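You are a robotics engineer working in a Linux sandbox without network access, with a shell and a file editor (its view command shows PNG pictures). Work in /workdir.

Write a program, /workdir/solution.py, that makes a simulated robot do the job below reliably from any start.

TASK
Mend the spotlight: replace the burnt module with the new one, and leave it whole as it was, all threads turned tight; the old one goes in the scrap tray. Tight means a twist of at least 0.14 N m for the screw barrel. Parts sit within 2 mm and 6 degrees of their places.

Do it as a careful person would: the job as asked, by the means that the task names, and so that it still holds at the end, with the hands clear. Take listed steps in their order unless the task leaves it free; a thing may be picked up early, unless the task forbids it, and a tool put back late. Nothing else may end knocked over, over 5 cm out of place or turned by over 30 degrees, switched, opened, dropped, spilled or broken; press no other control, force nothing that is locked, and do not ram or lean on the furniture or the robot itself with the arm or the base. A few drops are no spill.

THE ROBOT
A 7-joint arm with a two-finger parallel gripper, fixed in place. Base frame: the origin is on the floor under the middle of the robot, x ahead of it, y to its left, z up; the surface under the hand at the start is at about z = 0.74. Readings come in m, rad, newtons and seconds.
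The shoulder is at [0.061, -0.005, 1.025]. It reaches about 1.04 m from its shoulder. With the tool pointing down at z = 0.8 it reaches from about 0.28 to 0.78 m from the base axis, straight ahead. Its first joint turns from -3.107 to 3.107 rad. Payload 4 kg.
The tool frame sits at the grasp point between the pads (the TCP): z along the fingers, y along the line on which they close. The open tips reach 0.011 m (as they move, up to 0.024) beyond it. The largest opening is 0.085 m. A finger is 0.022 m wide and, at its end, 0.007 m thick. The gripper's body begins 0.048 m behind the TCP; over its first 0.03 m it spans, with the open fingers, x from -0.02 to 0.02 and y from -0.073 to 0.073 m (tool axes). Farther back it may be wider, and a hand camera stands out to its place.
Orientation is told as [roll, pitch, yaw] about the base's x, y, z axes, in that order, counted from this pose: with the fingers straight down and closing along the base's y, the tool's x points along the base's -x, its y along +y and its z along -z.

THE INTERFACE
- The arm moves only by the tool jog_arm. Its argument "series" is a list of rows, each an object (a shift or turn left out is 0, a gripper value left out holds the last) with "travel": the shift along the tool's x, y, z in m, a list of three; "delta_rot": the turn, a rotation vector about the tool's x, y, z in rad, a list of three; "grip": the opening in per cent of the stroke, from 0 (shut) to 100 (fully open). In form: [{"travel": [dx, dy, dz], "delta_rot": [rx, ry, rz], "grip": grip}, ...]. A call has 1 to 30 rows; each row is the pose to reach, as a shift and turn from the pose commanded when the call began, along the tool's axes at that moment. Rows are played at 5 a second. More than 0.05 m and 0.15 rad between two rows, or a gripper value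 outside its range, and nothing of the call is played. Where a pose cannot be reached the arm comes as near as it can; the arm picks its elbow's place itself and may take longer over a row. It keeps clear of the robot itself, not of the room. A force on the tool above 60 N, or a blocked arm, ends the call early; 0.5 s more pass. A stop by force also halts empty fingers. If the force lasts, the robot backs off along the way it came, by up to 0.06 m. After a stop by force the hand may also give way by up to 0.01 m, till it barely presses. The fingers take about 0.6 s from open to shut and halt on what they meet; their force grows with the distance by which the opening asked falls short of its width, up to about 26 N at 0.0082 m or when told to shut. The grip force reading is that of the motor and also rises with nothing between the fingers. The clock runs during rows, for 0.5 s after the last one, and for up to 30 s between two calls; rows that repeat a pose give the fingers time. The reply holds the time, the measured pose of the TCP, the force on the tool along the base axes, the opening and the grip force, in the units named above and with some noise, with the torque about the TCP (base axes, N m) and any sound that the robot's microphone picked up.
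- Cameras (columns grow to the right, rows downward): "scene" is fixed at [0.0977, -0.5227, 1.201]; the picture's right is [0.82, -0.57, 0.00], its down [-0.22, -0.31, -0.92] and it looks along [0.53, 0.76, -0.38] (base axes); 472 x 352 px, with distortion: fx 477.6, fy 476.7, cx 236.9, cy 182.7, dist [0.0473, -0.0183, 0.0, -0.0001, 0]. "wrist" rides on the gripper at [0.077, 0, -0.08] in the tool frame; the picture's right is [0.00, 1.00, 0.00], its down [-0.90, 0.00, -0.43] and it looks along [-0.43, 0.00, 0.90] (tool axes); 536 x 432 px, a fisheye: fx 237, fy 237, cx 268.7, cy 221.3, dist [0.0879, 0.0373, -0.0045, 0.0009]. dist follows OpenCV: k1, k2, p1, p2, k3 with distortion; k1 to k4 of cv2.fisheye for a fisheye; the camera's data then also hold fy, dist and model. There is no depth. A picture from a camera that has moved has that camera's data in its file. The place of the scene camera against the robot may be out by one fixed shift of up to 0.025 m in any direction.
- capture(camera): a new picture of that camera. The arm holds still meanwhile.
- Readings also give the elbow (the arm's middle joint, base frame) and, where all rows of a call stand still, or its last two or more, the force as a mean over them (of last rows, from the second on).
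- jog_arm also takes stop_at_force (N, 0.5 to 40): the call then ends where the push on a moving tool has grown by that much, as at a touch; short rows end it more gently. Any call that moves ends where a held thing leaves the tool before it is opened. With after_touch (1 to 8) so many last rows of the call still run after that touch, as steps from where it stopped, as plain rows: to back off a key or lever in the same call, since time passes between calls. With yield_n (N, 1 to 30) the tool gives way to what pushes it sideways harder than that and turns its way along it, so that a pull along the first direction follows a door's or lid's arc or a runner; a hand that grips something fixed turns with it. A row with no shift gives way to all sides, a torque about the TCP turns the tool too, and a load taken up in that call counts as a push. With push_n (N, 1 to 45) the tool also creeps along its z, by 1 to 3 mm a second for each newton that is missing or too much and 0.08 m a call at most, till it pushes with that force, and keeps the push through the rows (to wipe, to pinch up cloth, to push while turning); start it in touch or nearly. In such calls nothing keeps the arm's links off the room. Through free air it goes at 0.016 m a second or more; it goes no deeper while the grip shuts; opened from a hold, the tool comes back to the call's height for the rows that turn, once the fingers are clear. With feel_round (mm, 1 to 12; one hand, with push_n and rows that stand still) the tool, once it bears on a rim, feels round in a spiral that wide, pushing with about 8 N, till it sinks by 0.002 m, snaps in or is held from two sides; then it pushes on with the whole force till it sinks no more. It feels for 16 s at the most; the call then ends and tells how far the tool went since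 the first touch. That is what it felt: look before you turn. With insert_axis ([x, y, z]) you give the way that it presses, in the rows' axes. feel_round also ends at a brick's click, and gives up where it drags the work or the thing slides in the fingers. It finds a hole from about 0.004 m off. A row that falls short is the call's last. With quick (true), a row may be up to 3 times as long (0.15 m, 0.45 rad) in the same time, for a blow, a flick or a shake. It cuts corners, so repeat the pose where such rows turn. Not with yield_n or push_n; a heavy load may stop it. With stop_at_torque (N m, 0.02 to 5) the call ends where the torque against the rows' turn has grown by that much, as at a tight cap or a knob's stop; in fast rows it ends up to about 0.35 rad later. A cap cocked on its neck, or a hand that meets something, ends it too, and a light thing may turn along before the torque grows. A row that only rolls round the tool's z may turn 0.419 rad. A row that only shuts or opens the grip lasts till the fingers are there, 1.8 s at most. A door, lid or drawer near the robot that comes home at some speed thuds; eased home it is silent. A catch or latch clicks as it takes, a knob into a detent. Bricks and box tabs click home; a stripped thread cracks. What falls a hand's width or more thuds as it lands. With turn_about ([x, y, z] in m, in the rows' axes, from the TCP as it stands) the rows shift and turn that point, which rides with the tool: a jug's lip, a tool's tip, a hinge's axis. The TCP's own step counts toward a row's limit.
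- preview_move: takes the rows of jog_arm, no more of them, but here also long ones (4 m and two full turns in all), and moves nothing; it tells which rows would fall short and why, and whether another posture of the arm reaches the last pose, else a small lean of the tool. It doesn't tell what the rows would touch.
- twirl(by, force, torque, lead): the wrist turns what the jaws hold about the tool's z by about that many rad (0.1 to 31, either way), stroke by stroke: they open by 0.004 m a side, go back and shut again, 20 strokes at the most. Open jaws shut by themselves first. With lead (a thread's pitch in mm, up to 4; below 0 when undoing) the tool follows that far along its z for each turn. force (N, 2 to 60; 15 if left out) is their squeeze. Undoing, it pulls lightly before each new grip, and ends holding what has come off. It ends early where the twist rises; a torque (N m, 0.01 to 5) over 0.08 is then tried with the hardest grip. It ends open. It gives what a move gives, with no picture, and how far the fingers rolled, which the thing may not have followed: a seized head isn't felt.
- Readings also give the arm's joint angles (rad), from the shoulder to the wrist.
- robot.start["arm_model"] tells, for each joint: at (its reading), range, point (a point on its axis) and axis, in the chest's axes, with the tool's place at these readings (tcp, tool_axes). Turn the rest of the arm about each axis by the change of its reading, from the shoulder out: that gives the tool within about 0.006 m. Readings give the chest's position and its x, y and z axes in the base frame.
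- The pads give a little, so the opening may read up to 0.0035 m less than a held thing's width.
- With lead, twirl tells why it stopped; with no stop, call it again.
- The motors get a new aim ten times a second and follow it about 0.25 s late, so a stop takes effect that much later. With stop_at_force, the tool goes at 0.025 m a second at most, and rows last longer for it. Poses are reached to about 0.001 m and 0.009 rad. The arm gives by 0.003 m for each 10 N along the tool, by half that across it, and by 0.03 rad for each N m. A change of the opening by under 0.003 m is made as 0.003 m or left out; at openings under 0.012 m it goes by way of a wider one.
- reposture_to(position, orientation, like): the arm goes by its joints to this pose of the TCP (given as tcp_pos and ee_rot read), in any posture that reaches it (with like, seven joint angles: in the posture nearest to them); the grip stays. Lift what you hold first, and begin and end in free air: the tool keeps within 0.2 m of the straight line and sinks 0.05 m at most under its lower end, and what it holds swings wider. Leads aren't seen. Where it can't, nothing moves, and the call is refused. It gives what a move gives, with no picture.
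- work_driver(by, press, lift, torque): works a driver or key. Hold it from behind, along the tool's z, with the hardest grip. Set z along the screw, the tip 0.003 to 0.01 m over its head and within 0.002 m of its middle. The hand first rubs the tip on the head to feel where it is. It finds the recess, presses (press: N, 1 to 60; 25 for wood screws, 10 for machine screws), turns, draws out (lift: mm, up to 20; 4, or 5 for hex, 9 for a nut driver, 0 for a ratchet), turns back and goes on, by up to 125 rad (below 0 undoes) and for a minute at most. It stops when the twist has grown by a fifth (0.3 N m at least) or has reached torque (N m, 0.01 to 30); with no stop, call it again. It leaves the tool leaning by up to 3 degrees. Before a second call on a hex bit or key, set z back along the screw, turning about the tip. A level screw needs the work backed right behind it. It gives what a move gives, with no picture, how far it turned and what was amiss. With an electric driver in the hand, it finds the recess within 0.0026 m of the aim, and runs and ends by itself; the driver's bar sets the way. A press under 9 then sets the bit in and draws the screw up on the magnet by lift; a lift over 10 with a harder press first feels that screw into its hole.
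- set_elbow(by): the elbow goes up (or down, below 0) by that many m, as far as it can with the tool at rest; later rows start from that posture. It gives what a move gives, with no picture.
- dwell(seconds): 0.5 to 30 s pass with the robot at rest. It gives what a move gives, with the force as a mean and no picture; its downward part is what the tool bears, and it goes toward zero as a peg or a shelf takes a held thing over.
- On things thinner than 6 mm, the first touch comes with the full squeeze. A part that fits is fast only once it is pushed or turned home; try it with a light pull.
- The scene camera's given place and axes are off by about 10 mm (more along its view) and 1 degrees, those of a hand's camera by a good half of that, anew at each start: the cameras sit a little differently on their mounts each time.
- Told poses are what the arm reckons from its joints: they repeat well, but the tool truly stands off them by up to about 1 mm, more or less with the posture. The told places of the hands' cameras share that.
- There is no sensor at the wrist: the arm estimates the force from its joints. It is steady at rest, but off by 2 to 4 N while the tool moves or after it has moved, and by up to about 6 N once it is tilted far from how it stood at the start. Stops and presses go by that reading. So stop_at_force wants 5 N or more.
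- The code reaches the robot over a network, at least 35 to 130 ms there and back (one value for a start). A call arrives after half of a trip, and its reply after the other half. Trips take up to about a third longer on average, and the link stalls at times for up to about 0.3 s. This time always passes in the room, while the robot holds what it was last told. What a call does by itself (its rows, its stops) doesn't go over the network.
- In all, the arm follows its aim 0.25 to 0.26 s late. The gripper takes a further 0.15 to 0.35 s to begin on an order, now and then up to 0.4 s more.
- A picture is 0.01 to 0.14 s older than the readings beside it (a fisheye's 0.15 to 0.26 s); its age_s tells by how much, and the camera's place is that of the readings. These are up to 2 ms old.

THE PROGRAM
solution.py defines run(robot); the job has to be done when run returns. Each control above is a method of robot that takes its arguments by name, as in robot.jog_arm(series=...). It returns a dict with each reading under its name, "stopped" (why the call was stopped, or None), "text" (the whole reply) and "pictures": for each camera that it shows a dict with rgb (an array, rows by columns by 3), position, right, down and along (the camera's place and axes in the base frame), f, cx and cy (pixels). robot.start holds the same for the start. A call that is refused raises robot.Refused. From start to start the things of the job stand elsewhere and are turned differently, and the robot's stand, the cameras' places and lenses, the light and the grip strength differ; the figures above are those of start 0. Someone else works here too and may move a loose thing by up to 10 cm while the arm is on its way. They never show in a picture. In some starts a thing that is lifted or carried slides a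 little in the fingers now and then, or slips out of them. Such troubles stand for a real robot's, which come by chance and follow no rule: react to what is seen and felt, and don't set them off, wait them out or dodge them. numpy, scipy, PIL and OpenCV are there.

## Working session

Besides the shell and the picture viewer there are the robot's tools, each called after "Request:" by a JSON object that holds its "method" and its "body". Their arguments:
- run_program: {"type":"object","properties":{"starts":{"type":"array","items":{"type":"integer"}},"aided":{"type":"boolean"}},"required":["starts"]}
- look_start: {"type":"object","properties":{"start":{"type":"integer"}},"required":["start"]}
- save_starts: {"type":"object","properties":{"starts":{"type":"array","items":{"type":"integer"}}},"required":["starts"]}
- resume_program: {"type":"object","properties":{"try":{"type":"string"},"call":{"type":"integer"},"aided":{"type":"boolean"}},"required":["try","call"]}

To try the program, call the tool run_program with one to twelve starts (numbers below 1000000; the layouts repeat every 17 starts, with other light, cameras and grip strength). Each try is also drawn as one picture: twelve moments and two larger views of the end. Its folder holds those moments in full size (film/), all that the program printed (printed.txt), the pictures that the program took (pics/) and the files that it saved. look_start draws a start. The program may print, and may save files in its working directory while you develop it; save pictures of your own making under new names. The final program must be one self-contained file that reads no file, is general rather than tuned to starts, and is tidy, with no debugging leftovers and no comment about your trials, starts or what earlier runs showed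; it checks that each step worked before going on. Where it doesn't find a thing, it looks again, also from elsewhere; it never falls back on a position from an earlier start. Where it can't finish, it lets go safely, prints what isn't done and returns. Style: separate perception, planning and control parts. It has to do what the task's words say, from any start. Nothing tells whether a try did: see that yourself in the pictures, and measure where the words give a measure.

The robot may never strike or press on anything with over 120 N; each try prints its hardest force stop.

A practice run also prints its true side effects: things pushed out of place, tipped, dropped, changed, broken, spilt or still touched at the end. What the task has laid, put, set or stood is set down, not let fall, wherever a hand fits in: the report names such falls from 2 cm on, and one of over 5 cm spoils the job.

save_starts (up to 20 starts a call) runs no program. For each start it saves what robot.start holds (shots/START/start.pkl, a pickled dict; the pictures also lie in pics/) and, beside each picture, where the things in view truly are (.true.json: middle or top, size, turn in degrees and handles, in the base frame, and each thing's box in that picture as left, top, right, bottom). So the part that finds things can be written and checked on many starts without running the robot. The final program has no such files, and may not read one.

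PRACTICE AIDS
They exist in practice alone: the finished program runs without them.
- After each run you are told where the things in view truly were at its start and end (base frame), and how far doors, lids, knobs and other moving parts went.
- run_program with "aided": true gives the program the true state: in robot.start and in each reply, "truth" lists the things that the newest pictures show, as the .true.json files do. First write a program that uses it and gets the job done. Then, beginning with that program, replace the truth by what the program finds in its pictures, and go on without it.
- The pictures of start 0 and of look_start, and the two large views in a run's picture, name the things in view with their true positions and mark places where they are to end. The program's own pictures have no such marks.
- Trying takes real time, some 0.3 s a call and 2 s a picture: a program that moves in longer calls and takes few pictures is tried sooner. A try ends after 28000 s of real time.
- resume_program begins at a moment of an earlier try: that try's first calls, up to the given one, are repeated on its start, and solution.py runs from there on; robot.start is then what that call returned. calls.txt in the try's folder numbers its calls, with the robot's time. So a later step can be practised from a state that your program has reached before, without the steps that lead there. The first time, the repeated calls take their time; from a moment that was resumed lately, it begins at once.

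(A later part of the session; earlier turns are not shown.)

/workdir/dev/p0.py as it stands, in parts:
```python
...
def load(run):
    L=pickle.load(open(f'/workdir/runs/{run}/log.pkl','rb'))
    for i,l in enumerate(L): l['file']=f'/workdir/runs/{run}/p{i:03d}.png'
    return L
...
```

```bash
cd /workdir && grep -n "dwell" runs/038_start190/calls.txt | head -2 | cut -c1-160; n=$(grep -n "dwell" runs/038_start190/calls.txt | head -1 | cut -d: -f1); sed -n "$((n-2)),$((n+3))p" runs/038_start190/calls.txt | cut -c1-200; k=$(head -$n runs/038_start190/calls.txt | grep -c capture); python3 - $k <<'E'
import glob,cv2,sys,numpy as np
k=int(sys.argv[1]); fs=sorted(glob.glob('/workdir/runs/038_start190/pics/*wrist.png')); ims=[]
for f in (fs[k],fs[k+1],fs[k+3]):
    im=cv2.resize(cv2.imread(f),None,fx=0.65,fy=0.65); cv2.putText(im,f[-13:-10],(5,15),0,0.5,(0,255,255)); ims.append(im)
cv2.imwrite('/workdir/v/a.png',np.hstack(ims))
E
```

```text
66:66 125.2 s dwell
356:356 530.3 s dwell
64 122.1 s capture
65 123.6 s jog_arm
66 125.2 s dwell
67 126.4 s jog_arm
68 128.1 s jog_arm
69 129.7 s jog_arm
```

View /workdir/v/a.png

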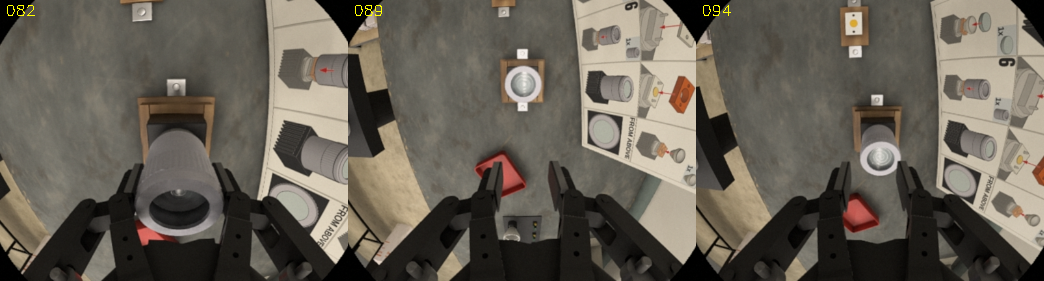

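Request:
{"method": "run_program", "body": {"starts": [202,203,204,205,206]}}

```text
start 202: the program ran to its end; ended at 517 s after 355 calls; force stops 0; side effects: none; picture: runs/039_start202/film.png
truly, at the start (base frame, m): module middle [0.652, 0.43, 0.759], turned -90.0 degrees; frosted lens middle [0.692, 0.23, 0.852], turned -90.0 degrees; screw barrel middle [0.692, 0.23, 0.829], turned -90.0 degrees; scrap tray top [0.603, 0.049, 0.744], turned -111.0 degrees; spotlight body middle [0.692, 0.23, 0.784], turned -90.0 degrees; scrap tray middle [0.603, 0.049, 0.755], turned -111.0 degrees
truly, at the end (base frame, m): frosted lens middle [0.691, 0.231, 0.852], turned -91.0 degrees; screw barrel middle [0.692, 0.23, 0.829], turned -90.0 degrees; burnt module middle [0.604, 0.049, 0.745], turned -90.0 degrees; scrap tray top [0.604, 0.049, 0.744], turned -111.0 degrees; spotlight body middle [0.692, 0.23, 0.784], turned -91.0 degrees; scrap tray middle [0.604, 0.049, 0.755], turned -111.0 degrees
The screw barrel stalls at a twist of 0.53 N m.
The spotlight is mended and tight, and the burnt module is in the scrap tray.

start 203: the program ran to its end; ended at 540 s after 355 calls; force stops 0; side effects: none; picture: runs/039_start203/film.png
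truly, at the start (base frame, m): module middle [0.652, 0.38, 0.759], turned -90.0 degrees; frosted lens middle [0.692, 0.18, 0.852], turned -90.0 degrees; screw barrel middle [0.692, 0.18, 0.829], turned -90.0 degrees; scrap tray top [0.585, -0.062, 0.744], turned -123.0 degrees
truly, at the end (base frame, m): frosted lens middle [0.692, 0.18, 0.852], turned -91.0 degrees; screw barrel middle [0.692, 0.18, 0.829], turned -89.0 degrees; burnt module middle [0.586, -0.062, 0.745], turned -90.0 degrees; scrap tray top [0.585, -0.062, 0.744], turned -123.0 degrees; spotlight body middle [0.692, 0.18, 0.784], turned -91.0 degrees; scrap tray middle [0.585, -0.062, 0.755], turned -123.0 degrees
The screw barrel stalls at a twist of 0.31 N m.
The spotlight is mended and tight, and the burnt module is in the scrap tray.

start 204: the program ran to its end; ended at 510 s after 354 calls; force stops 0; side effects: none; picture: runs/039_start204/film.png
truly, at the start (base frame, m): module middle [0.602, 0.33, 0.759], turned -90.0 degrees; frosted lens middle [0.642, 0.13, 0.852], turned -90.0 degrees; screw barrel middle [0.642, 0.13, 0.829], turned -90.0 degrees; scrap tray top [0.549, -0.117, 0.744], turned -114.0 degrees; spotlight body middle [0.642, 0.13, 0.784], turned -90.0 degrees
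truly, at the end (base frame, m): frosted lens middle [0.642, 0.131, 0.852], turned -89.0 degrees; screw barrel middle [0.642, 0.13, 0.829], turned -90.0 degrees; burnt module middle [0.549, -0.116, 0.745], turned -90.0 degrees; scrap tray top [0.549, -0.117, 0.744], turned -114.0 degrees; spotlight body middle [0.642, 0.13, 0.784], turned -91.0 degrees; leaflet middle [0.851, 0.18, 0.873], turned -94.0 degrees; scrap tray middle [0.549, -0.117, 0.755], turned -114.0 degrees
The screw barrel stalls at a twist of 0.43 N m.
The spotlight is mended and tight, and the burnt module is in the scrap tray.

start 205: the program ran to its end; ended at 351 s after 228 calls; force stops 0; side effects: none; picture: runs/039_start205/film.png
truly, at the start (base frame, m): module middle [0.702, 0.23, 0.759], turned -90.0 degrees; frosted lens middle [0.742, 0.03, 0.852], turned -90.0 degrees; screw barrel middle [0.742, 0.03, 0.829], turned -90.0 degrees; scrap tray top [0.642, -0.238, 0.744], turned -128.0 degrees
truly, at the end (base frame, m): module middle [0.744, 0.202, 0.745], turned -134.0 degrees; reflector cup middle [0.522, 0.095, 0.756], turned -89.0 degrees; frosted lens middle [0.627, 0.126, 0.746], turned -85.0 degrees; module clamp middle [0.538, -0.099, 0.744], turned -90.0 degrees; screw barrel middle [0.596, 0.006, 0.773], turned -87.0 degrees; burnt module middle [0.642, -0.238, 0.745], turned -90.0 degrees; scrap tray top [0.642, -0.238, 0.744], turned -128.0 degrees; spotlight body middle [0.742, 0.03, 0.784], turned -91.0 degrees
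Trying again: the arm was stopped on its way.
Stopping: the new module is nowhere in sight and in reach.
Not done: fit the new module; fit the module clamp; fit the reflector cup; fit the frosted lens; fit the screw barrel; make the last check.

start 206: the program ran to its end; ended at 259 s after 166 calls; force stops 0; side effects: none; picture: runs/039_start206/film.png
truly, at the start (base frame, m): module middle [0.552, 0.28, 0.759], turned -90.0 degrees; frosted lens middle [0.592, 0.08, 0.852], turned -90.0 degrees; screw barrel middle [0.592, 0.08, 0.829], turned -90.0 degrees; scrap tray top [0.573, -0.159, 0.744], turned -129.0 degrees; spotlight body middle [0.592, 0.08, 0.784], turned -90.0 degrees; scrap tray middle [0.573, -0.159, 0.755], turned -129.0 degrees
truly, at the end (base frame, m): module middle [0.552, 0.28, 0.759], turned -90.0 degrees; reflector cup middle [0.445, -0.024, 0.756], turned 51.0 degrees; frosted lens middle [0.477, 0.176, 0.746], turned -89.0 degrees; module clamp middle [0.592, 0.081, 0.821], turned -90.0 degrees; screw barrel middle [0.447, 0.056, 0.773], turned -85.0 degrees; burnt module middle [0.591, 0.081, 0.814], turned -90.0 degrees; scrap tray top [0.573, -0.159, 0.744], turned -129.0 degrees; spotlight body middle [0.592, 0.081, 0.784], turned -90.0 degrees; leaflet middle [0.785, 0.174, 0.873], turned -77.0 degrees; scrap tray middle [0.573, -0.159, 0.755], turned -129.0 degrees
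Trying again: the arm was stopped on its way.
Stopping: the reflector cup is nowhere in sight and in reach.
Not done: take off the reflector cup; take off the module clamp; put the burnt module in the scrap tray; fit the new module; fit the module clamp; fit the reflector cup; fit the frosted lens; fit the screw barrel; make the last check.
```

```bash
cd /workdir && md5sum solution.py
```

```text
5c9158cb5f0471b029292ac8485dcb77  solution.py
```

```bash
cd /workdir && md5sum solution.py && python3 - <<'E'
import glob,cv2,sys,json,numpy as np
rows=[]
for run in ('039_start205','039_start206'):
    L=open(f'/workdir/runs/{run}/calls.txt').read().split('\n'); n=next(i for i,l in enumerate(L) if 'dwell' in l)
    k=sum('capture' in l for l in L[:n]); print(run,L[n-3:n+1])
    fs=sorted(glob.glob(f'/workdir/runs/{run}/pics/*wrist.png')); ims=[]
    for f in (fs[k],fs[k+1],fs[k+3]):
        print('  ',f[-13:],np.round(json.load(open(f[:-3]+'json'))['position'],3))
        im=cv2.resize(cv2.imread(f),None,fx=0.8,fy=0.8); cv2.putText(im,run[-3:]+' '+f[-13:-10],(5,15),0,0.5,(0,255,255)); ims.append(im)
    rows.append(np.hstack(ims))
cv2.imwrite('/workdir/v/a.png',np.vstack(rows))
E
```

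```text
5c9158cb5f0471b029292ac8485dcb77  solution.py
039_start205 ['187 289.9 s jog_arm', '188 290.0 s capture', '189 291.8 s jog_arm', '190 293.4 s dwell']
   221_wrist.png [0.702 0.308 0.941]
   228_wrist.png [0.714 0.168 1.004]
   233_wrist.png [0.669 0.255 1.041]
039_start206 ['110 180.3 s jog_arm', '111 180.4 s capture', '112 183.4 s jog_arm', '113 185.0 s dwell']
   135_wrist.png [0.591 0.158 0.967]
   142_wrist.png [ 0.415 -0.112  1.035]
   148_wrist.png [ 0.416 -0.014  1.04 ]
```

View /workdir/v/a.png

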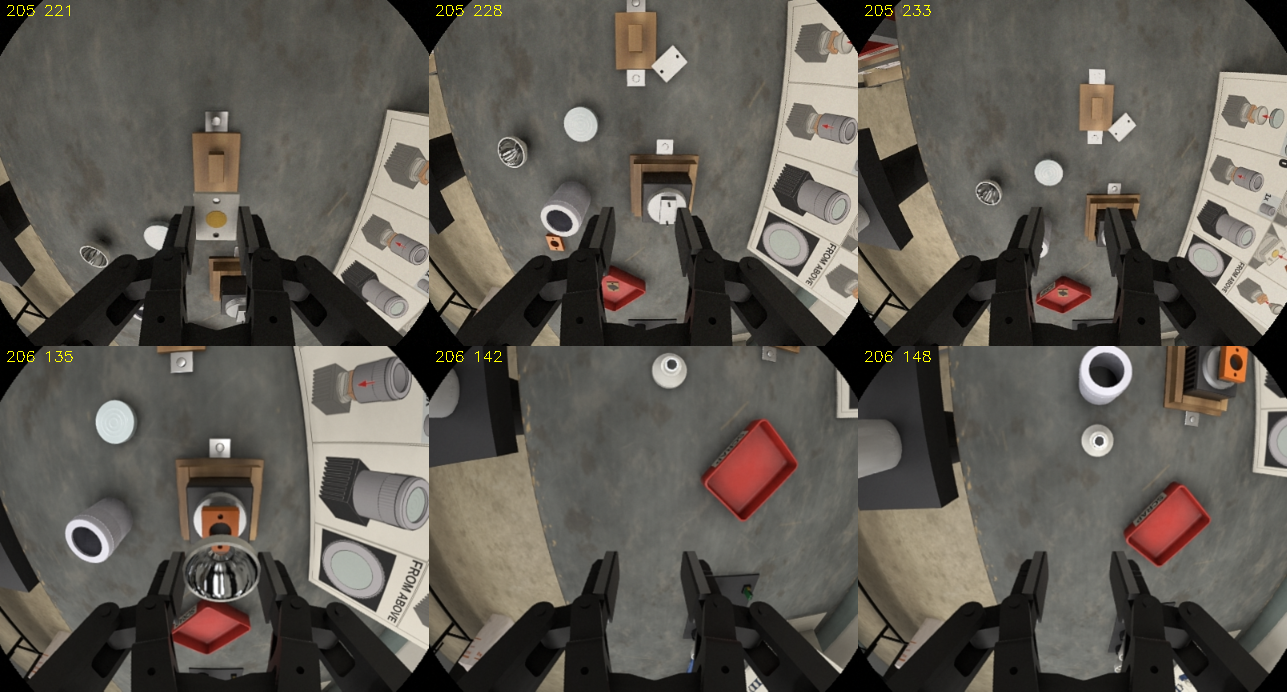

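```bash
cd /workdir && wc -l src/*.py && cat src/a_head.py
```

```text
  261 src/a_head.py
  286 src/b_perception.py
  218 src/c_planning.py
  598 src/d_control.py
   73 src/z_debug.py
 1436 total
"""Mend the spotlight: take it apart, swap the burnt module for the new one, and rebuild it.

The file has five parts: geometry, descriptions of the things and the hand, perception (edge
models fitted to wrist pictures), planning (where to look, grip and park), and control (arm
motions, checked skills and the job itself). Units are metres, radians, newtons and seconds.
"""
from dataclasses import dataclass

import cv2
import numpy as np
from scipy.spatial.transform import Rotation


# =================================================================================================
# Geometry
# =================================================================================================

def turn(x=0.0, y=0.0, z=0.0):
    """The rotation matrix of a rotation vector."""
    return cv2.Rodrigues(np.array([x, y, z], float))[0]


def unit(vectors):
    return vectors / (np.linalg.norm(vectors, axis=-1, keepdims=True) + 1e-12)


def apart(a, b):
    """The horizontal distance between points."""
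    return np.linalg.norm(np.asarray(a)[..., :2] - np.asarray(b)[..., :2], axis=-1)


class Pose:
    """A rigid placement: position p and rotation matrix R."""

    def __init__(self, p=(0.0, 0.0, 0.0), R=np.eye(3)):
        self.p = np.array(p, float)
        self.R = np.array(R, float)

    def __matmul__(self, other):
        return Pose(self.apply(other.p), self.R @ other.R)

    def inverse(self):
        return Pose(-self.R.T @ self.p, self.R.T)

    def apply(self, points):
        return points @ self.R.T + self.p

    def nudged(self, shift=(0.0, 0.0, 0.0), rotation=(0.0, 0.0, 0.0)):
        """Shifted and turned along its own axes."""
        return self @ Pose(shift, turn(*rotation))

    def shifted(self, x=0.0, y=0.0, z=0.0):
        """Shifted along the axes of the frame that it is given in."""
        return Pose(self.p + (x, y, z), self.R)

    def at_height(self, z):
        return self.shifted(z=z - self.z)

    def step_to(self, other):
        """The shift and rotation vector, in its own axes, that lead to another pose."""
        step = self.inverse() @ other
        return step.p, Rotation.from_matrix(step.R).as_rotvec()

    @property
    def z(self):
        return self.p[2]

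    @property
    def yaw(self):
        return np.arctan2(-self.R[0, 1], self.R[1, 1])

    @property
    def tilt(self):
        return np.arccos(np.clip(self.R[2, 2], -1.0, 1.0))


def upright(place, z, yaw):
    return Pose((place[0], place[1], z), turn(z=yaw))


# =================================================================================================
# The things and the hand
# =================================================================================================

class Outline:
    """Points on the edges of a solid.

    Each has a tangent, the normals of the two faces that meet there, and a shade: 1 where the
    inner side is known to be the lighter one, -1 for the outer side, 0 if it can be either.
    """

    def __init__(self, *pieces):
        self.points, self.tangents, self.faces, self.shades = map(np.concatenate, zip(*pieces))


def level_edge(points, outward, hole=False, thin=False, under=False, shade=0):
    """A piece of outline where a top face (or an underside) meets a wall.

    The edge of a thin plate counts only where its wall is out of sight, for the two edges of
    that wall can't be told apart.
    """
    cap = np.tile([0.0, 0.0, -1.0 if under else 1.0], (len(points), 1))
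    faces = [0.45 * cap - outward] * 2 if thin else [cap, cap if hole else outward]
    return points, np.cross(cap, outward), np.stack(faces, axis=1), np.full(len(points), shade)


def spokes(count):
    angles = np.arange(count) * 2 * np.pi / count
    return np.column_stack([np.cos(angles), np.sin(angles), np.zeros(count)])


def corners(x, y, z=0.0):
    return np.array([[x, y, z], [-x, y, z], [-x, -y, z], [x, -y, z]])


def ring(radius, z=0.0, x=0.0, **kind):
    outward = spokes(int(np.clip(radius * 3500, 12, 64)))
    return level_edge(outward * radius + (x, 0.0, z), outward, **kind)


def frame(length, width, z=0.0, trim=0.06, **kind):
    """A rectangle, without the given share of each side at its corners."""
    ends = corners(length / 2, width / 2, z)
    shares = np.linspace(trim, 1 - trim, 14)[:, None]
    points = np.vstack([a + (b - a) * shares for a, b in zip(ends, np.roll(ends, -1, axis=0))])
    return level_edge(points, np.repeat(np.roll(spokes(4), -1, axis=0), len(shares), axis=0), **kind)


def pin_holes(z=0.0, under=False):
    return [ring(0.002, z, x, hole=True, under=under) for x in (0.014, -0.014)]


def stroke(start, end, count):
    """A straight piece of outline that is seen from every side."""
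    tangent = unit(np.subtract(end, start))
    return (np.linspace(start, end, count), np.tile(tangent, (count, 1)),
            np.tile([[1.0, 0.0, 0.0], [-1.0, 0.0, 0.0]], (count, 1, 1)), np.zeros(count))


@dataclass(frozen=True)
class Colour:
    """Ranges of hue (degrees, -90 to 270), saturation and value."""
    hue: tuple = (-90, 270)
    saturation: tuple = (0.0, 1.0)
    value: tuple = (0.0, 1.0)


@dataclass(frozen=True, eq=False)
class Thing:
    """Something to be seen. Its frame sits in the middle of its top, x along its length."""
    name: str
    outline: Outline
    colour: Colour
    probes: np.ndarray          # points that show this colour
    length: float = 0.0
    width: float = 0.0
    height: float = 0.0
    level: float = 0.0          # of its top over the bench, when it is in its place
    grip: float = 0.0           # how far below its top the finger tips take it
    entry: float = 0.0          # how far over its seat it first meets the lamp

    @property
    def is_round(self):
        return self.length == self.width

    @property
    def box(self):
        return np.vstack([corners(self.length / 2, self.width / 2, z) for z in (0.0, -self.height)])

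    def span(self, hold):
        """Its size across the jaws, given its pose in the tool frame."""
        return self.length if abs(hold.R[1, 0]) > 0.7 else self.width


PALE = Colour(saturation=(0.0, 0.3), value=(0.22, 1.0))

BARREL = Thing(
    "screw barrel",
    Outline(ring(0.0283, -0.0006, thin=True), ring(0.0194, hole=True), ring(0.029, -0.066, under=True)),
    PALE, spokes(8) * 0.024, 0.058, 0.058, 0.066, level=0.122, grip=0.04, entry=0.058)
LENS = Thing(
    "frosted lens",
    Outline(ring(0.0233), ring(0.0234, -0.009, under=True)),
    PALE, np.vstack([spokes(8) * 0.019, spokes(4) * 0.008]), 0.047, 0.047, 0.013,
    level=0.118, grip=0.0075, entry=0.004)
CUP = Thing(
    "reflector cup",
    Outline(ring(0.0231, shade=1), ring(0.0209, hole=True, shade=-1)),
    Colour(), spokes(4) * 0.022, 0.046, 0.046, 0.031, level=0.109, grip=0.012, entry=0.007)
CLAMP = Thing(
    "module clamp",
    Outline(frame(0.038, 0.03), ring(0.0091, hole=True), *pin_holes(),
            frame(0.038, 0.03, -0.009, under=True)),
    Colour((12, 30), (0.42, 1.0), (0.25, 1.0)), corners(0.013, 0.01), 0.038, 0.03, 0.009,
    level=0.085, grip=0.0075, entry=0.006)
OLD_MODULE = Thing(
    "burnt module",
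    Outline(frame(0.0378, 0.0278, thin=True)),
    Colour((18, 50), (0.22, 0.65), (0.12, 0.85)), corners(0.0155, 0.0105), 0.038, 0.028, 0.003,
    level=0.076, grip=0.006)
NEW_MODULE = Thing(
    "new module",
    Outline(frame(0.0378, 0.0278, thin=True), ring(0.0068, 0.0004, hole=True), *pin_holes()),
    Colour((30, 65), (0.4, 1.0), (0.3, 1.0)), spokes(4) * 0.002, 0.038, 0.028, 0.003,
    level=0.076, grip=0.006, entry=0.009)
BODY = Thing(
    "spotlight body",
    Outline(ring(0.0242, shade=1), frame(0.061, 0.061, -0.0072, trim=0.1)),
    Colour(), corners(0.025, 0.025, -0.007), 0.062, 0.062, 0.058, level=0.0635)
TRAY = Thing(
    "scrap tray",
    Outline(frame(0.1266, 0.096, -0.0015, trim=0.12, shade=-1)),
    Colour((-15, 14), (0.35, 1.0), (0.15, 1.0)), corners(0.035, 0.025, -0.013), 0.13, 0.1, 0.03,
    level=0.03)

STAND_LEVEL = 0.021     # the top of the new module over the bench, on its stand
PIN_LEVEL = 0.082
TRAY_FLOOR = 0.005
THREAD_LENGTH = 0.0045
THREAD_ANGLE = 6 * np.pi

# The silhouette of the fully opened pads, in the tool frame.
FINGERS = Thing(
    "fingers",
    Outline(*[stroke(np.multiply(start, (1, side, 1)), np.multiply(end, (1, side, 1)), count)
              for side in (1, -1) for start, end, count in (
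                  ((0.00983, 0.04406, 0.00927), (0.01034, 0.04782, 0.00880), 8),
                  ((0.01095, 0.04921, 0.00697), (0.01062, 0.04957, 0.00108), 6),
                  ((0.00571, 0.04292, 0.01171), (-0.00643, 0.04280, 0.01146), 10),
                  ((-0.01104, 0.04276, 0.00325), (-0.01060, 0.04252, -0.02004), 16))]),
    Colour(value=(0.0, 0.3)), np.vstack([corners(0.004, 0.043, z) for z in (0.004, -0.012)]))

FULLY_OPEN = 0.085
WORK_YAW = -np.pi / 2                           # leaves the wrist room to roll either way
FINGERS_DOWN = np.diag([-1.0, 1.0, -1.0])       # the tool's axes at roll, pitch and yaw 0
GIVEN_CAMERA = Pose((0.077, 0.0, -0.0798), turn(y=-np.arcsin(0.43)) @ turn(z=np.pi / 2))


def tip_reach(opening):
    """How far the finger tips stand beyond the TCP; they swing on links as the jaws shut."""
    return np.sqrt(0.0575 ** 2 - (opening / 2 - 0.0055) ** 2) - 0.033


def squared_by_pads(part, hold):
    """Where a part goes, in the tool frame, as the pads shut on it: centred, and square to them."""
    axis = hold.R[:, 2]
    rotation = turn(y=np.arctan2(-axis[0], -axis[2])) @ FINGERS_DOWN
    quarters = 0 if part.is_round else round(Pose(R=rotation.T @ hold.R).yaw / (np.pi / 2))
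    return Pose(hold.p * (1, 0, 1), rotation @ turn(z=quarters * np.pi / 2))


def hand_boxes(opening):
    """The corners of boxes round the pads, the links and the palm, in the tool frame."""
    tip, inner = tip_reach(opening), opening / 2
    spans = [((-0.04, 0.0), (-0.045, 0.045), (-0.07, -0.046))]
    for side in (1, -1):
        spans.append(((-0.012, 0.012), (side * inner, side * (inner + 0.013)), (tip - 0.04, tip)))
        spans.append(((-0.02, 0.018), (side * inner, side * 0.075), (-0.07, tip - 0.036)))
    return [np.array([(x, y, z) for x in xs for y in ys for z in zs]) for xs, ys, zs in spans]
```

```bash
cd /workdir && cat src/b_perception.py
```

```text
# =================================================================================================
# Perception
# =================================================================================================

# How far a fit may stray from its guess: shifts and turns along the thing's own axes.
ON_LEVEL = (0.01, 0.01, 0.0007, 0.0, 0.0, 0.3)
UPRIGHT = (0.01, 0.01, 0.005, 0.0, 0.0, 0.3)
FIRMLY_HELD = (0.0004, 0.0003, 0.0006, 0.003, 0.003, 0.01)
SLID_STRAIGHT = (0.0003, 0.0003, 0.005, 0.003, 0.005, 0.01)
SLID = (0.005, 0.0003, 0.005, 0.003, 0.05, 0.01)

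RECOGNISED = 0.62       # the share of an outline that has to lie on edges of the picture
BEYOND_DOUBT = 0.8
DIMLY_SEEN = 0.5
SHADE_RANGE = 0.25      # from farther off, a narrow rim doesn't show lighter than what is round it


class Picture:
    """A fisheye picture of the wrist camera, with the tool's pose at that moment."""

    def __init__(self, data, tool):
        self.image = cv2.GaussianBlur(np.asarray(data["rgb"], np.float32), (0, 0), 0.6)
        self.hsv = cv2.cvtColor(np.minimum(self.image / 255, 1), cv2.COLOR_RGB2HSV)
        self.hsv[..., 0] = (self.hsv[..., 0] + 90) % 360 - 90
        self.glare = cv2.erode(self.image.mean(axis=2), np.ones((3, 3), np.uint8)) > 238
        self.grain = self._edge_directions()
        self.focus = np.array([data["f"], data["fy"]])
        self.centre = np.array([data["cx"], data["cy"]])
        self.bend = np.append(np.asarray(data["dist"])[::-1], 1.0)
        axes = np.column_stack([data["right"], data["down"], data["along"]])
        camera = Pose(data["position"], Rotation.from_matrix(axes).as_matrix())
        by_camera = camera @ GIVEN_CAMERA.inverse()
        self.tool = Pose((by_camera.p + 2 * tool.p) / 3, by_camera.R)

    def _edge_directions(self):
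        """For each pixel, the cosine and sine of twice its edge's angle, faded where it is faint."""
        dx, dy = (cv2.Sobel(self.image, cv2.CV_32F, *order) / 8 for order in ((1, 0), (0, 1)))
        xx, yy, xy = (dx * dx).mean(axis=2), (dy * dy).mean(axis=2), (dx * dy).mean(axis=2)
        return cv2.GaussianBlur(np.dstack([xx - yy, 2 * xy]) / (xx + yy + 25)[..., None], (0, 0), 1.0)

    def project(self, points):
        """The pixels of points in the camera's frame."""
        off_axis = np.hypot(points[..., 0], points[..., 1]) + 1e-9
        angle = np.arctan2(off_axis, points[..., 2])
        scale = angle * np.polyval(self.bend, angle ** 2) / off_axis
        return points[..., :2] * scale[..., None] * self.focus + self.centre

    def rays(self, pixels):
        """The directions of pixels in the camera's frame."""
        flat = (pixels - self.centre) / self.focus
        angles = np.linspace(0.0, 1.5, 200)
        angle = np.interp(np.linalg.norm(flat, axis=1), angles * np.polyval(self.bend, angles ** 2), angles)
        return np.column_stack([unit(flat) * np.sin(angle)[:, None], np.cos(angle)])

    def nearest_edges(self, pixels, normals, shades, reach):
        """For each pixel: how far along its normal the likeliest edge lies, and its contrast."""
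        steps = np.arange(-reach - 1.5, reach + 1.51, 0.5)
        lines = pixels[:, None] + steps[:, None] * normals[:, None]
        along = (normals[:, ::-1] * (1, -1))[:, None]
        profiles = np.array([cv2.remap(self.image, (lines + side * along).astype(np.float32), None,
                                       cv2.INTER_CUBIC) for side in (-0.8, 0.0, 0.8)])
        fall = (profiles[:, :, :-2] - profiles[:, :, 2:]).mean(axis=0)
        contrast = np.sqrt((fall ** 2).mean(axis=2)) * (fall.mean(axis=2) * shades[:, None] >= 0)
        askew = np.sqrt(((profiles[0] - profiles[2])[:, 2:-2] ** 2).mean(axis=2)) / 1.6
        before, here, after = contrast[:, :-2], contrast[:, 1:-1], contrast[:, 2:]
        steps = steps[2:-2]
        peaks = (here >= before) & (here > after) & (askew < 0.4 * here + 0.5)
        merit = peaks * here / (here + 8) * np.exp(-(steps / reach) ** 2 / 2)
        best = np.arange(len(pixels)), merit.argmax(axis=1)
        curve = np.minimum(before[best] - 2 * here[best] + after[best], -1e-6)
        fraction = np.clip((before[best] - after[best]) / curve, -1, 1) / 4
        return steps[best[1]] + fraction, here[best] * (merit[best] > 0)


def look_up(image, pixels):
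    """The image's values at the nearest pixels."""
    columns = np.clip(np.rint(pixels[..., 0]), 0, image.shape[1] - 1).astype(int)
    rows = np.clip(np.rint(pixels[..., 1]), 0, image.shape[0] - 1).astype(int)
    return image[rows, columns]


class View:
    """A picture with the camera's pose in some frame, and boxes that block its sight."""

    def __init__(self, picture, camera, blinds=()):
        self.picture, self.camera = picture, camera
        self.open = np.zeros(picture.image.shape[:2], np.uint8)
        cv2.circle(self.open, tuple(int(c) for c in picture.centre), int(1.2 * picture.focus[0]), 1, -1)
        self.open[:3] = self.open[-3:] = self.open[:, :3] = self.open[:, -3:] = 0
        for box in blinds:
            between = (box[:, None] + box[None]).reshape(-1, 3) / 2
            cv2.fillConvexPoly(self.open, cv2.convexHull(np.rint(self.project(between)).astype(np.int32)), 0)

    def project(self, points):
        return self.picture.project((points - self.camera.p) @ self.camera.R)

    def sees(self, pixels):
        return look_up(self.open, pixels) > 0

    def colours(self, points):
        return cv2.remap(self.picture.image, self.project(points)[None].astype(np.float32), None, cv2.INTER_LINEAR)

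    def grid(self, z, pitch=2.0):
        """The points at height z that lie behind a grid of pixels."""
        rows, columns = self.open.shape
        pixels = np.mgrid[0:columns:pitch, 0:rows:pitch].reshape(2, -1).T
        rays = self.picture.rays(pixels[self.sees(pixels)]) @ self.camera.R.T
        rays = rays[rays[:, 2] < -0.35]
        return self.camera.p + rays * ((z - self.camera.z) / rays[:, 2:])

    def facing(self, outline, pose):
        """Which points of an outline lie on the side that is turned to the camera."""
        toward = unit(pose.inverse().apply(self.camera.p) - outline.points)
        return np.einsum("nfk,nk->nf", outline.faces, toward).max(axis=1) > 0.25

    def trace(self, points, tangents):
        """The pixels of edge points, and the edge's outward normals in the picture."""
        pixels = self.project(points)
        along = self.project(points + 1e-4 * tangents) - pixels
        return pixels, unit(along[..., ::-1] * (-1, 1))

    def coloured(self, thing, rotation, places):
        """At which of the places the picture has the thing's colour."""
        pixels = self.project(places[:, None] + thing.probes @ rotation.T)
        low, high = np.transpose([thing.colour.hue, thing.colour.saturation, thing.colour.value])
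        hsv = look_up(self.picture.hsv, pixels)
        return ((hsv >= low) & (hsv <= high)).all(axis=2).mean(axis=1) > 0.7

    def likeness(self, thing, rotation, places):
        """How well the picture's edges follow the thing's outline at each place, up to 1."""
        outline = thing.outline
        chosen = np.flatnonzero(self.facing(outline, Pose(places.mean(axis=0), rotation)))
        chosen = chosen[::max(1, len(chosen) // 40)]
        pixels, normals = self.trace(places[:, None] + outline.points[chosen] @ rotation.T,
                                     outline.tangents[chosen] @ rotation.T)
        grain, x, y = look_up(self.picture.grain, pixels), normals[..., 0], normals[..., 1]
        return ((grain[..., 0] * (x * x - y * y) + grain[..., 1] * 2 * x * y) * self.sees(pixels)).mean(axis=1)

    def is_bare(self, centre, radius):
        """Whether a level disc is in sight and shows nothing but the plain grey bench."""
        steps = np.arange(-radius, radius + 1e-6, 0.002)
        x, y = np.meshgrid(steps, steps)
        pixels = self.project(np.dstack([x, y, 0 * x]) + centre)
        disc = np.hypot(x, y) <= radius
        seen = disc & (cv2.erode(look_up(self.open, pixels), np.ones((7, 7), np.uint8)) > 0)
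        if seen.sum() < 0.6 * disc.sum():
            return False
        patch = np.log(cv2.GaussianBlur(look_up(self.picture.image, pixels), (0, 0), 1.0) + 10)
        steep = cv2.morphologyEx(patch, cv2.MORPH_GRADIENT, np.ones((3, 3), np.uint8)).max(axis=2)
        saturation = np.median(look_up(self.picture.hsv, pixels)[seen, 1])
        return (steep[seen] > 0.22).sum() < 6 and saturation < 0.3


@dataclass
class Match:
    pose: Pose
    support: float      # the share of the outline found, in the view that shows least of it


def fit(thing, views, guess, spread, reaches=(4.0, 2.5, 1.5, 1.5)):
    """Move a guessed pose until the thing's outline lies on the edges in all the views.

    Beside the pose, the state holds a slight change of scale, so that edges that bloom don't
    pass for depth, and a slight shift of each view but the first, for the arm's own errors.
    """
    outline = thing.outline
    sigma = np.concatenate([spread, [0.008], [0.0, 0.0], np.full(2 * len(views) - 2, 0.7)])
    state = np.zeros(len(sigma))

    def placed(values):
        return guess.nudged(values[:3], values[3:6]).apply(outline.points * (1 + values[6]))

    for reach in reaches:
        pose, points = guess.nudged(state[:3], state[3:6]), placed(state)
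        varied = np.array([placed(state[:7] + change) for change in 1e-5 * np.eye(7)])
        found = []
        for index, view in enumerate(views):
            own = slice(7 + 2 * index, 9 + 2 * index)
            facing = view.facing(outline, pose)
            pixels, normals = view.trace(points, outline.tangents @ pose.R.T)
            seen = facing & view.sees(pixels) & ~look_up(view.picture.glare, pixels)
            if seen.sum() <= 0.4 * facing.sum():
                return Match(guess, 0.0)
            pixels, normals = pixels[seen], normals[seen]
            slopes = np.zeros((len(pixels), len(state)))
            slopes[:, :7] = ((view.project(varied[:, seen]) - pixels) * normals).sum(axis=2).T / 1e-5
            slopes[:, own] = normals
            shades = outline.shades[seen] * (np.linalg.norm(pose.p - view.camera.p) < SHADE_RANGE)
            edges = view.picture.nearest_edges(pixels + state[own], normals, shades, reach)
            found.append((slopes * sigma, *edges))
        step = robust_step(*map(np.concatenate, zip(*found)), state / np.maximum(sigma, 1e-12), reach)
        state += step * sigma
    support = min(np.mean((np.abs(offsets - slopes @ step) < 0.9) & (contrast > 3.5))
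                  for slopes, offsets, contrast in found)
    plausible = abs(state[6]) < 0.03 and np.abs(state[7:]).max() < 4.0
    return Match(guess.nudged(state[:3], state[3:6]), support * plausible)


def robust_step(slopes, offsets, contrast, strayed, reach):
    """A least squares step, in sigmas, that heeds clear edges and ignores stray ones."""
    step = np.zeros(len(strayed))
    for tolerance in reach / np.array([1, 2, 3, 4, 4]):
        weights = 4 * contrast ** 2 / (contrast ** 2 + 36) / (1 + ((offsets - slopes @ step) / tolerance) ** 2)
        step = np.linalg.solve(slopes.T @ (slopes * weights[:, None]) + np.eye(len(step)),
                               slopes.T @ (weights * offsets) - strayed)
    return step


def search(thing, views, trials, spread, tries=5):
    """The best match among trial poses, which come as pairs of a rotation and many places."""
    view, ranked = views[0], []
    for rotation, places in trials:
        places = places[view.coloured(thing, rotation, places)]
        if len(places):
            batches = np.array_split(places, len(places) // 4000 + 1)
            scores = np.concatenate([view.likeness(thing, rotation, batch) for batch in batches])
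            for _ in range(tries):
                best = scores.argmax()
                ranked.append((scores[best], Pose(places[best], rotation)))
                scores[np.linalg.norm(places - places[best], axis=1) < 0.004] = 0.0
    ranked.sort(key=lambda entry: -entry[0])
    matches = [fit(thing, views, pose, spread) for score, pose in ranked[:tries] if score > 0.15]
    return max(matches, key=lambda match: match.support, default=Match(Pose(), 0.0))


def search_level(thing, views, near, radius, spread=UPRIGHT, taken=()):
    """Look for a thing that stands upright at about the height of a pose, within a radius of it."""
    places = views[0].grid(near.z)
    places = places[apart(places, near.p) < radius]
    for place in taken:
        places = places[apart(places, place) > 0.025]
    yaws = [near.yaw] if thing.is_round else WORK_YAW + np.radians(np.arange(-90, 90, 7.5))
    return search(thing, views, [(turn(z=yaw), places) for yaw in yaws], spread)


def body_rise(before, after, body):
    """How far the spotlight's body has risen between two views, judged by its near corners."""
    points = np.mgrid[-34:35, -34:35, -7:-6].reshape(3, -1).T * 0.001
    points = body.apply(points[np.hypot(points[:, 0], points[:, 1]) > 0.034])
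    points = points[apart(points, before.camera.p) < apart(body.p, before.camera.p)]
    rises = np.arange(-0.004, 0.0161, 0.001)
    shown = before.colours(points).ravel()
    likeness = [np.corrcoef(shown, after.colours(points + (0.0, 0.0, rise)).ravel())[0, 1] for rise in rises]
    return rises[np.argmax(likeness)]


class Eye:
    """The wrist camera."""

    def __init__(self, robot):
        self.robot = robot
        self.mount = GIVEN_CAMERA

    def picture(self, tool):
        return Picture(self.robot.capture(camera="wrist")["pictures"]["wrist"], tool)

    def calibrate(self, pictures):
        """Find how the camera truly sits on the hand, from pictures of the open fingers."""
        views = [View(picture, GIVEN_CAMERA) for picture in pictures]
        places = np.mgrid[-14:15, -14:15, -14:15].reshape(3, -1).T * 0.0013
        match = search(FINGERS, views, [(np.eye(3), places)], (0.01, 0.01, 0.01, 0.01, 0.01, 0.01))
        if match.support > RECOGNISED:
            self.mount = match.pose.inverse() @ GIVEN_CAMERA
        return match.support > RECOGNISED

    def view(self, picture, opening, load=()):
        """A picture as a view of the room, past the hand and the box of what it holds."""
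        blinds = [picture.tool.apply(box) for box in (*hand_boxes(opening), *load)]
        return View(picture, picture.tool @ self.mount, blinds)

    def find_in_hand(self, picture, part, expected):
        """The match of a part between the pads, in the tool frame, and whether it has slid."""
        views = [View(picture, self.mount)]
        firm = fit(part, views, expected, FIRMLY_HELD, reaches=(2.5, 1.5, 1.5))
        in_place = np.linalg.norm(np.subtract(*views[0].project(np.array([firm.pose.p, expected.p])))) < 2.0
        if in_place and firm.support > BEYOND_DOUBT:
            return firm, False
        places = np.mgrid[-18:19, 0:1, -24:40].reshape(3, -1).T * 0.0008
        straight = search(part, views, [(expected.R, expected.p + places[places[:, 0] == 0])], SLID_STRAIGHT, 2)
        trials = [(turn(y=pitch) @ expected.R, expected.p + places) for pitch in np.arange(-0.3, 0.31, 0.1)]
        anyhow = search(part, views, trials, SLID)
        if in_place and firm.support > max(straight.support - 0.1, anyhow.support - 0.2):
            return firm, False
        return straight if straight.support > anyhow.support - 0.12 else anyhow, True
```

```bash
cd /workdir && cat src/c_planning.py
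```

```text
# =================================================================================================
# Planning
# =================================================================================================

SHOULDER = np.array([0.06, 0.0, 1.025])
HAND_LENGTH = 0.3095            # from the wrist's bend to the TCP
ARM_LENGTH = 0.724              # from the shoulder to the wrist's bend, with the elbow still bent
GIVEN_BENCH = 0.74
LOOKOUT_Z = 1.08
LOOKOUTS = ((0.53, 0.2), (0.53, -0.05), (0.45, 0.42), (0.48, -0.3), (0.38, 0.1))
ANY_SPIN = np.radians(np.arange(0, 360, 10))
JAW_PLAY = 0.014                # how much wider than a part the jaws open round it


def pointing_down(place, z, yaw=WORK_YAW):
    return upright(place, z, yaw) @ Pose(R=FINGERS_DOWN)


def overreach(tool):
    """The horizontal shift by which a tool pose lies beyond the arm's reach."""
    arm = tool.p - HAND_LENGTH * tool.R[:, 2] - SHOULDER
    allowed = np.sqrt(max(ARM_LENGTH ** 2 - arm[2] ** 2, 0.0))
    return arm[:2] * max(0.0, 1 - allowed / np.linalg.norm(arm[:2]))


def pulled_in(tool):
    return tool.shifted(*-overreach(tool))


def wrist_roll(tool):
    """How far the last joint is from its stop; it rolls the way that tightens, up to a full turn."""
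    return (np.arctan2(tool.p[1], tool.p[0]) - tool.yaw) % (2 * np.pi)


def wrist_allows(tool):
    return 0.25 < wrist_roll(tool) < 0.35 + np.pi


def leaned_to_reach(tool, pivot, axis):
    """The pose leaned about an axis through a point on its z by as little as it takes, or None."""
    for lean in sorted(np.arange(-0.5, 0.51, 0.01), key=abs):
        leaned = tool.nudged((0.0, 0.0, pivot), lean * np.asarray(axis)).nudged((0.0, 0.0, -pivot))
        if not overreach(leaned.shifted(z=0.04)).any():
            return leaned
    return None


class World:
    """What is known of the bench and the things on it."""

    def __init__(self):
        self.bench_readings = {}    # the bench's height, by each part as it first sat on the lamp
        self.lamp = None            # the pose of the spotlight's body
        self.stand = None           # where the new module was found
        self.stack = [OLD_MODULE, CLAMP, CUP, LENS, BARREL]     # what sits on it, bottom up
        self.places = {}            # where each thing was last seen
        self.overviews = []

    @property
    def bench(self):
        return float(np.median(list(self.bench_readings.values()) or GIVEN_BENCH))

    @property
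    def lamp_top(self):
        return self.bench + max([PIN_LEVEL] + [part.level for part in self.stack])

    @property
    def skyline(self):
        """The height that clears everything, wherever the loose parts stand."""
        return max([self.lamp_top] + [pose.z for pose in self.places.values()])

    @property
    def parked(self):
        return [part for part, pose in self.places.items()
                if part is not TRAY and abs(pose.z - part.height - self.bench) < 0.004]

    def taken(self, besides):
        """The places where other loose parts than the given one are known to be."""
        return [pose.p for thing, pose in self.places.items() if thing not in (besides, TRAY, *self.stack)]

    def seat(self, part):
        return self.lamp.at_height(self.bench + part.level)

    def on_lamp(self, pose):
        return apart(pose.p, self.lamp.p) < 0.005 and pose.z > self.lamp.z

    def note(self, part, pose):
        """Record a measured part. One that sits at its level on the lamp tells where that stands."""
        self.places[part] = pose
        if part in self.stack and abs(pose.z - self.seat(part).z) < 0.02:
            self.bench_readings.setdefault(part, pose.z - part.level)
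            self.lamp = upright(pose.p, self.bench + BODY.level, self.lamp.yaw if part.is_round else pose.yaw)
        return pose

    def resting_heights(self, thing):
        """Where a thing's top may be: on the lamp if it was there, on the bench, or on the stand."""
        seated = [self.seat(thing).z] if thing in (BODY, *self.stack) else []
        return seated + [ground + thing.height for ground in (self.bench, self.stand.z - NEW_MODULE.height)]

    def obstacles(self, besides=()):
        """Upright cylinders (middle, radius, top) round the known things, but those at some places."""
        found = [(self.lamp.p, 0.062, self.bench + 0.02), (self.lamp.p, 0.044, self.bench + 0.057),
                 (self.lamp.p, 0.03, self.lamp_top), (self.stand.p, 0.035, self.stand.z)]
        found += [(pose.p, np.hypot(thing.length, 0.0 if thing.is_round else thing.width) / 2, pose.z)
                  for thing, pose in self.places.items() if thing not in self.stack]
        return [entry for entry in found if all(apart(entry[0], place) > 0.012 for place in besides)]

    def is_roomy(self, place):
        """Whether the hand fits round a part at a place, however it is turned."""
        return all(apart(place, middle) > radius + 0.085 for middle, radius, _ in self.obstacles())

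    def clearance(self, grasp, besides=()):
        """The least gap from the things round a grasped part to the hand or its line of sight."""
        finger = (0.0, grasp.opening / 2 + 0.008, tip_reach(grasp.opening) - 0.01)
        balls = [(finger, 0.012), ((0.0, grasp.opening / 2 + 0.02, -0.03), 0.02), ((0.0, 0.055, -0.06), 0.025)]
        balls += [(np.multiply(centre, (1, -1, 1)), size) for centre, size in balls]
        balls += [(GIVEN_CAMERA.p, 0.03), ((0.0, 0.0, -0.095), 0.045)]
        balls += [(GIVEN_CAMERA.p + (grasp.hold.p - GIVEN_CAMERA.p) * share, grasp.part.width / 2 * share)
                  for share in (0.3, 0.45, 0.6, 0.75)]
        return min(max(apart(point, middle) - radius, point[2] - top) - size
                   for centre, size in balls for point in [grasp.tool.apply(np.array(centre))]
                   for middle, radius, top in self.obstacles([grasp.pose.p, *besides]))


@dataclass
class Grasp:
    """A part at a pose, with the tool that takes or holds it there."""
    part: Thing
    tool: Pose
    hold: Pose      # the part in the tool frame

    @property
    def pose(self):
        return self.tool @ self.hold

    @property
    def opening(self):
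        return self.part.span(self.hold) + JAW_PLAY


def handiest(world, grasps, besides=()):
    """Of some grasps, the one with room round it that is nearest to the usual attitude, or None."""
    def cost(grasp):
        cramped = max(0.0, 0.008 - world.clearance(grasp, besides))
        swing = np.linalg.norm(grasp.tool.step_to(pointing_down(grasp.tool.p, grasp.tool.z))[1])
        crosswise = grasp.part.span(grasp.hold) != grasp.part.width
        return 600 * cramped + swing + 2 * crosswise + 3 * (np.pi - grasp.tool.tilt)
    return min((grasp for grasp in grasps if wrist_allows(grasp.tool)), key=cost, default=None)


def viewpoint(place, z):
    """The tool pose from which the camera looks almost straight down on a place."""
    return pointing_down(place, z).nudged((-0.062, 0.0, 0.0))


def plan_grip(world, part, pose, besides=()):
    """The grasp that takes a part from above, or None if the arm can't get there."""
    grasps = []
    for spin in WORK_YAW - pose.yaw + ANY_SPIN if part.is_round else ANY_SPIN[::9]:
        attitude = Pose(R=turn(z=spin) @ FINGERS_DOWN)
        tip = tip_reach(part.span(attitude.inverse()))
        tool = leaned_to_reach(pose @ attitude.shifted(z=tip - part.grip), tip, (0, 1, 0))
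        if tool:
            grasps.append(Grasp(part, tool, tool.inverse() @ pose))
    return handiest(world, grasps, besides)


def part_in_the_way(world, grasp):
    """A taller part on the bench that has to make room for a grasp, or None."""
    if world.clearance(grasp) > 0.003:
        return None
    for other, pose in sorted(world.places.items(), key=lambda entry: apart(entry[1].p, grasp.pose.p)):
        if other.is_round and pose.z > grasp.pose.z + 0.002 and other not in world.stack:
            freed = plan_grip(world, grasp.part, grasp.pose, [pose.p])
            if world.clearance(freed, [pose.p]) > world.clearance(grasp) + 0.002:
                return other
    return None


def plan_setting(world, part, hold, goal, spins):
    """The pose for a held part, turned about the vertical by one of the spins to suit the arm."""
    tools = [goal.nudged(rotation=(0.0, 0.0, spin)) @ hold.inverse() for spin in spins]
    grasp = handiest(world, [Grasp(part, tool, hold) for tool in tools
                             if not overreach(tool.shifted(z=part.entry + 0.015)).any()])
    return grasp and grasp.pose


def plan_scrapping(world, hold):
    """The pose for the held old module on the middle of the tray's floor."""
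    tray = world.places[TRAY]
    sideways = unit(np.cross(tray.p - SHOULDER, (0.0, 0.0, 1.0)))
    tools = [upright(tray.p, world.bench + TRAY_FLOOR + OLD_MODULE.height, yaw) @ hold.inverse()
             for yaw in WORK_YAW + ANY_SPIN]
    tools = [leaned_to_reach(tool, hold.z, sideways @ tool.R) for tool in tools]
    grasp = handiest(world, [Grasp(OLD_MODULE, tool, hold) for tool in tools if tool])
    return grasp and grasp.pose


def parking_spots(world):
    """Bare spots on the robot's side of the lamp, well away from everything, the nearest first."""
    grid = np.mgrid[-0.4:0.4:0.015, -0.4:0.4:0.015].reshape(2, -1).T + world.lamp.p[:2]
    distance = apart(grid, SHOULDER)
    grid = grid[(distance > 0.33) & (distance < 0.66) & (grid[:, 0] < world.lamp.p[0] - 0.1)]
    for place in grid[np.argsort(apart(grid, world.lamp.p))]:
        spot = np.append(place, world.bench)
        if world.is_roomy(spot) and any(view.is_bare(spot, 0.07) for view in world.overviews):
            yield spot


def likeliest_offset(misses):
    """Where a seat most likely is against its measured place, given the offsets that missed it."""
    offsets = np.mgrid[-15:16, -15:16, 0:1].reshape(3, -1).T * 0.0002
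    belief = np.exp(-(np.linalg.norm(offsets, axis=1) / 0.0013) ** 2)
    for miss in misses:
        belief *= 1 - 0.9 * np.exp(-(apart(offsets, miss) / 0.0009) ** 2)
    return offsets[belief.argmax()]
```

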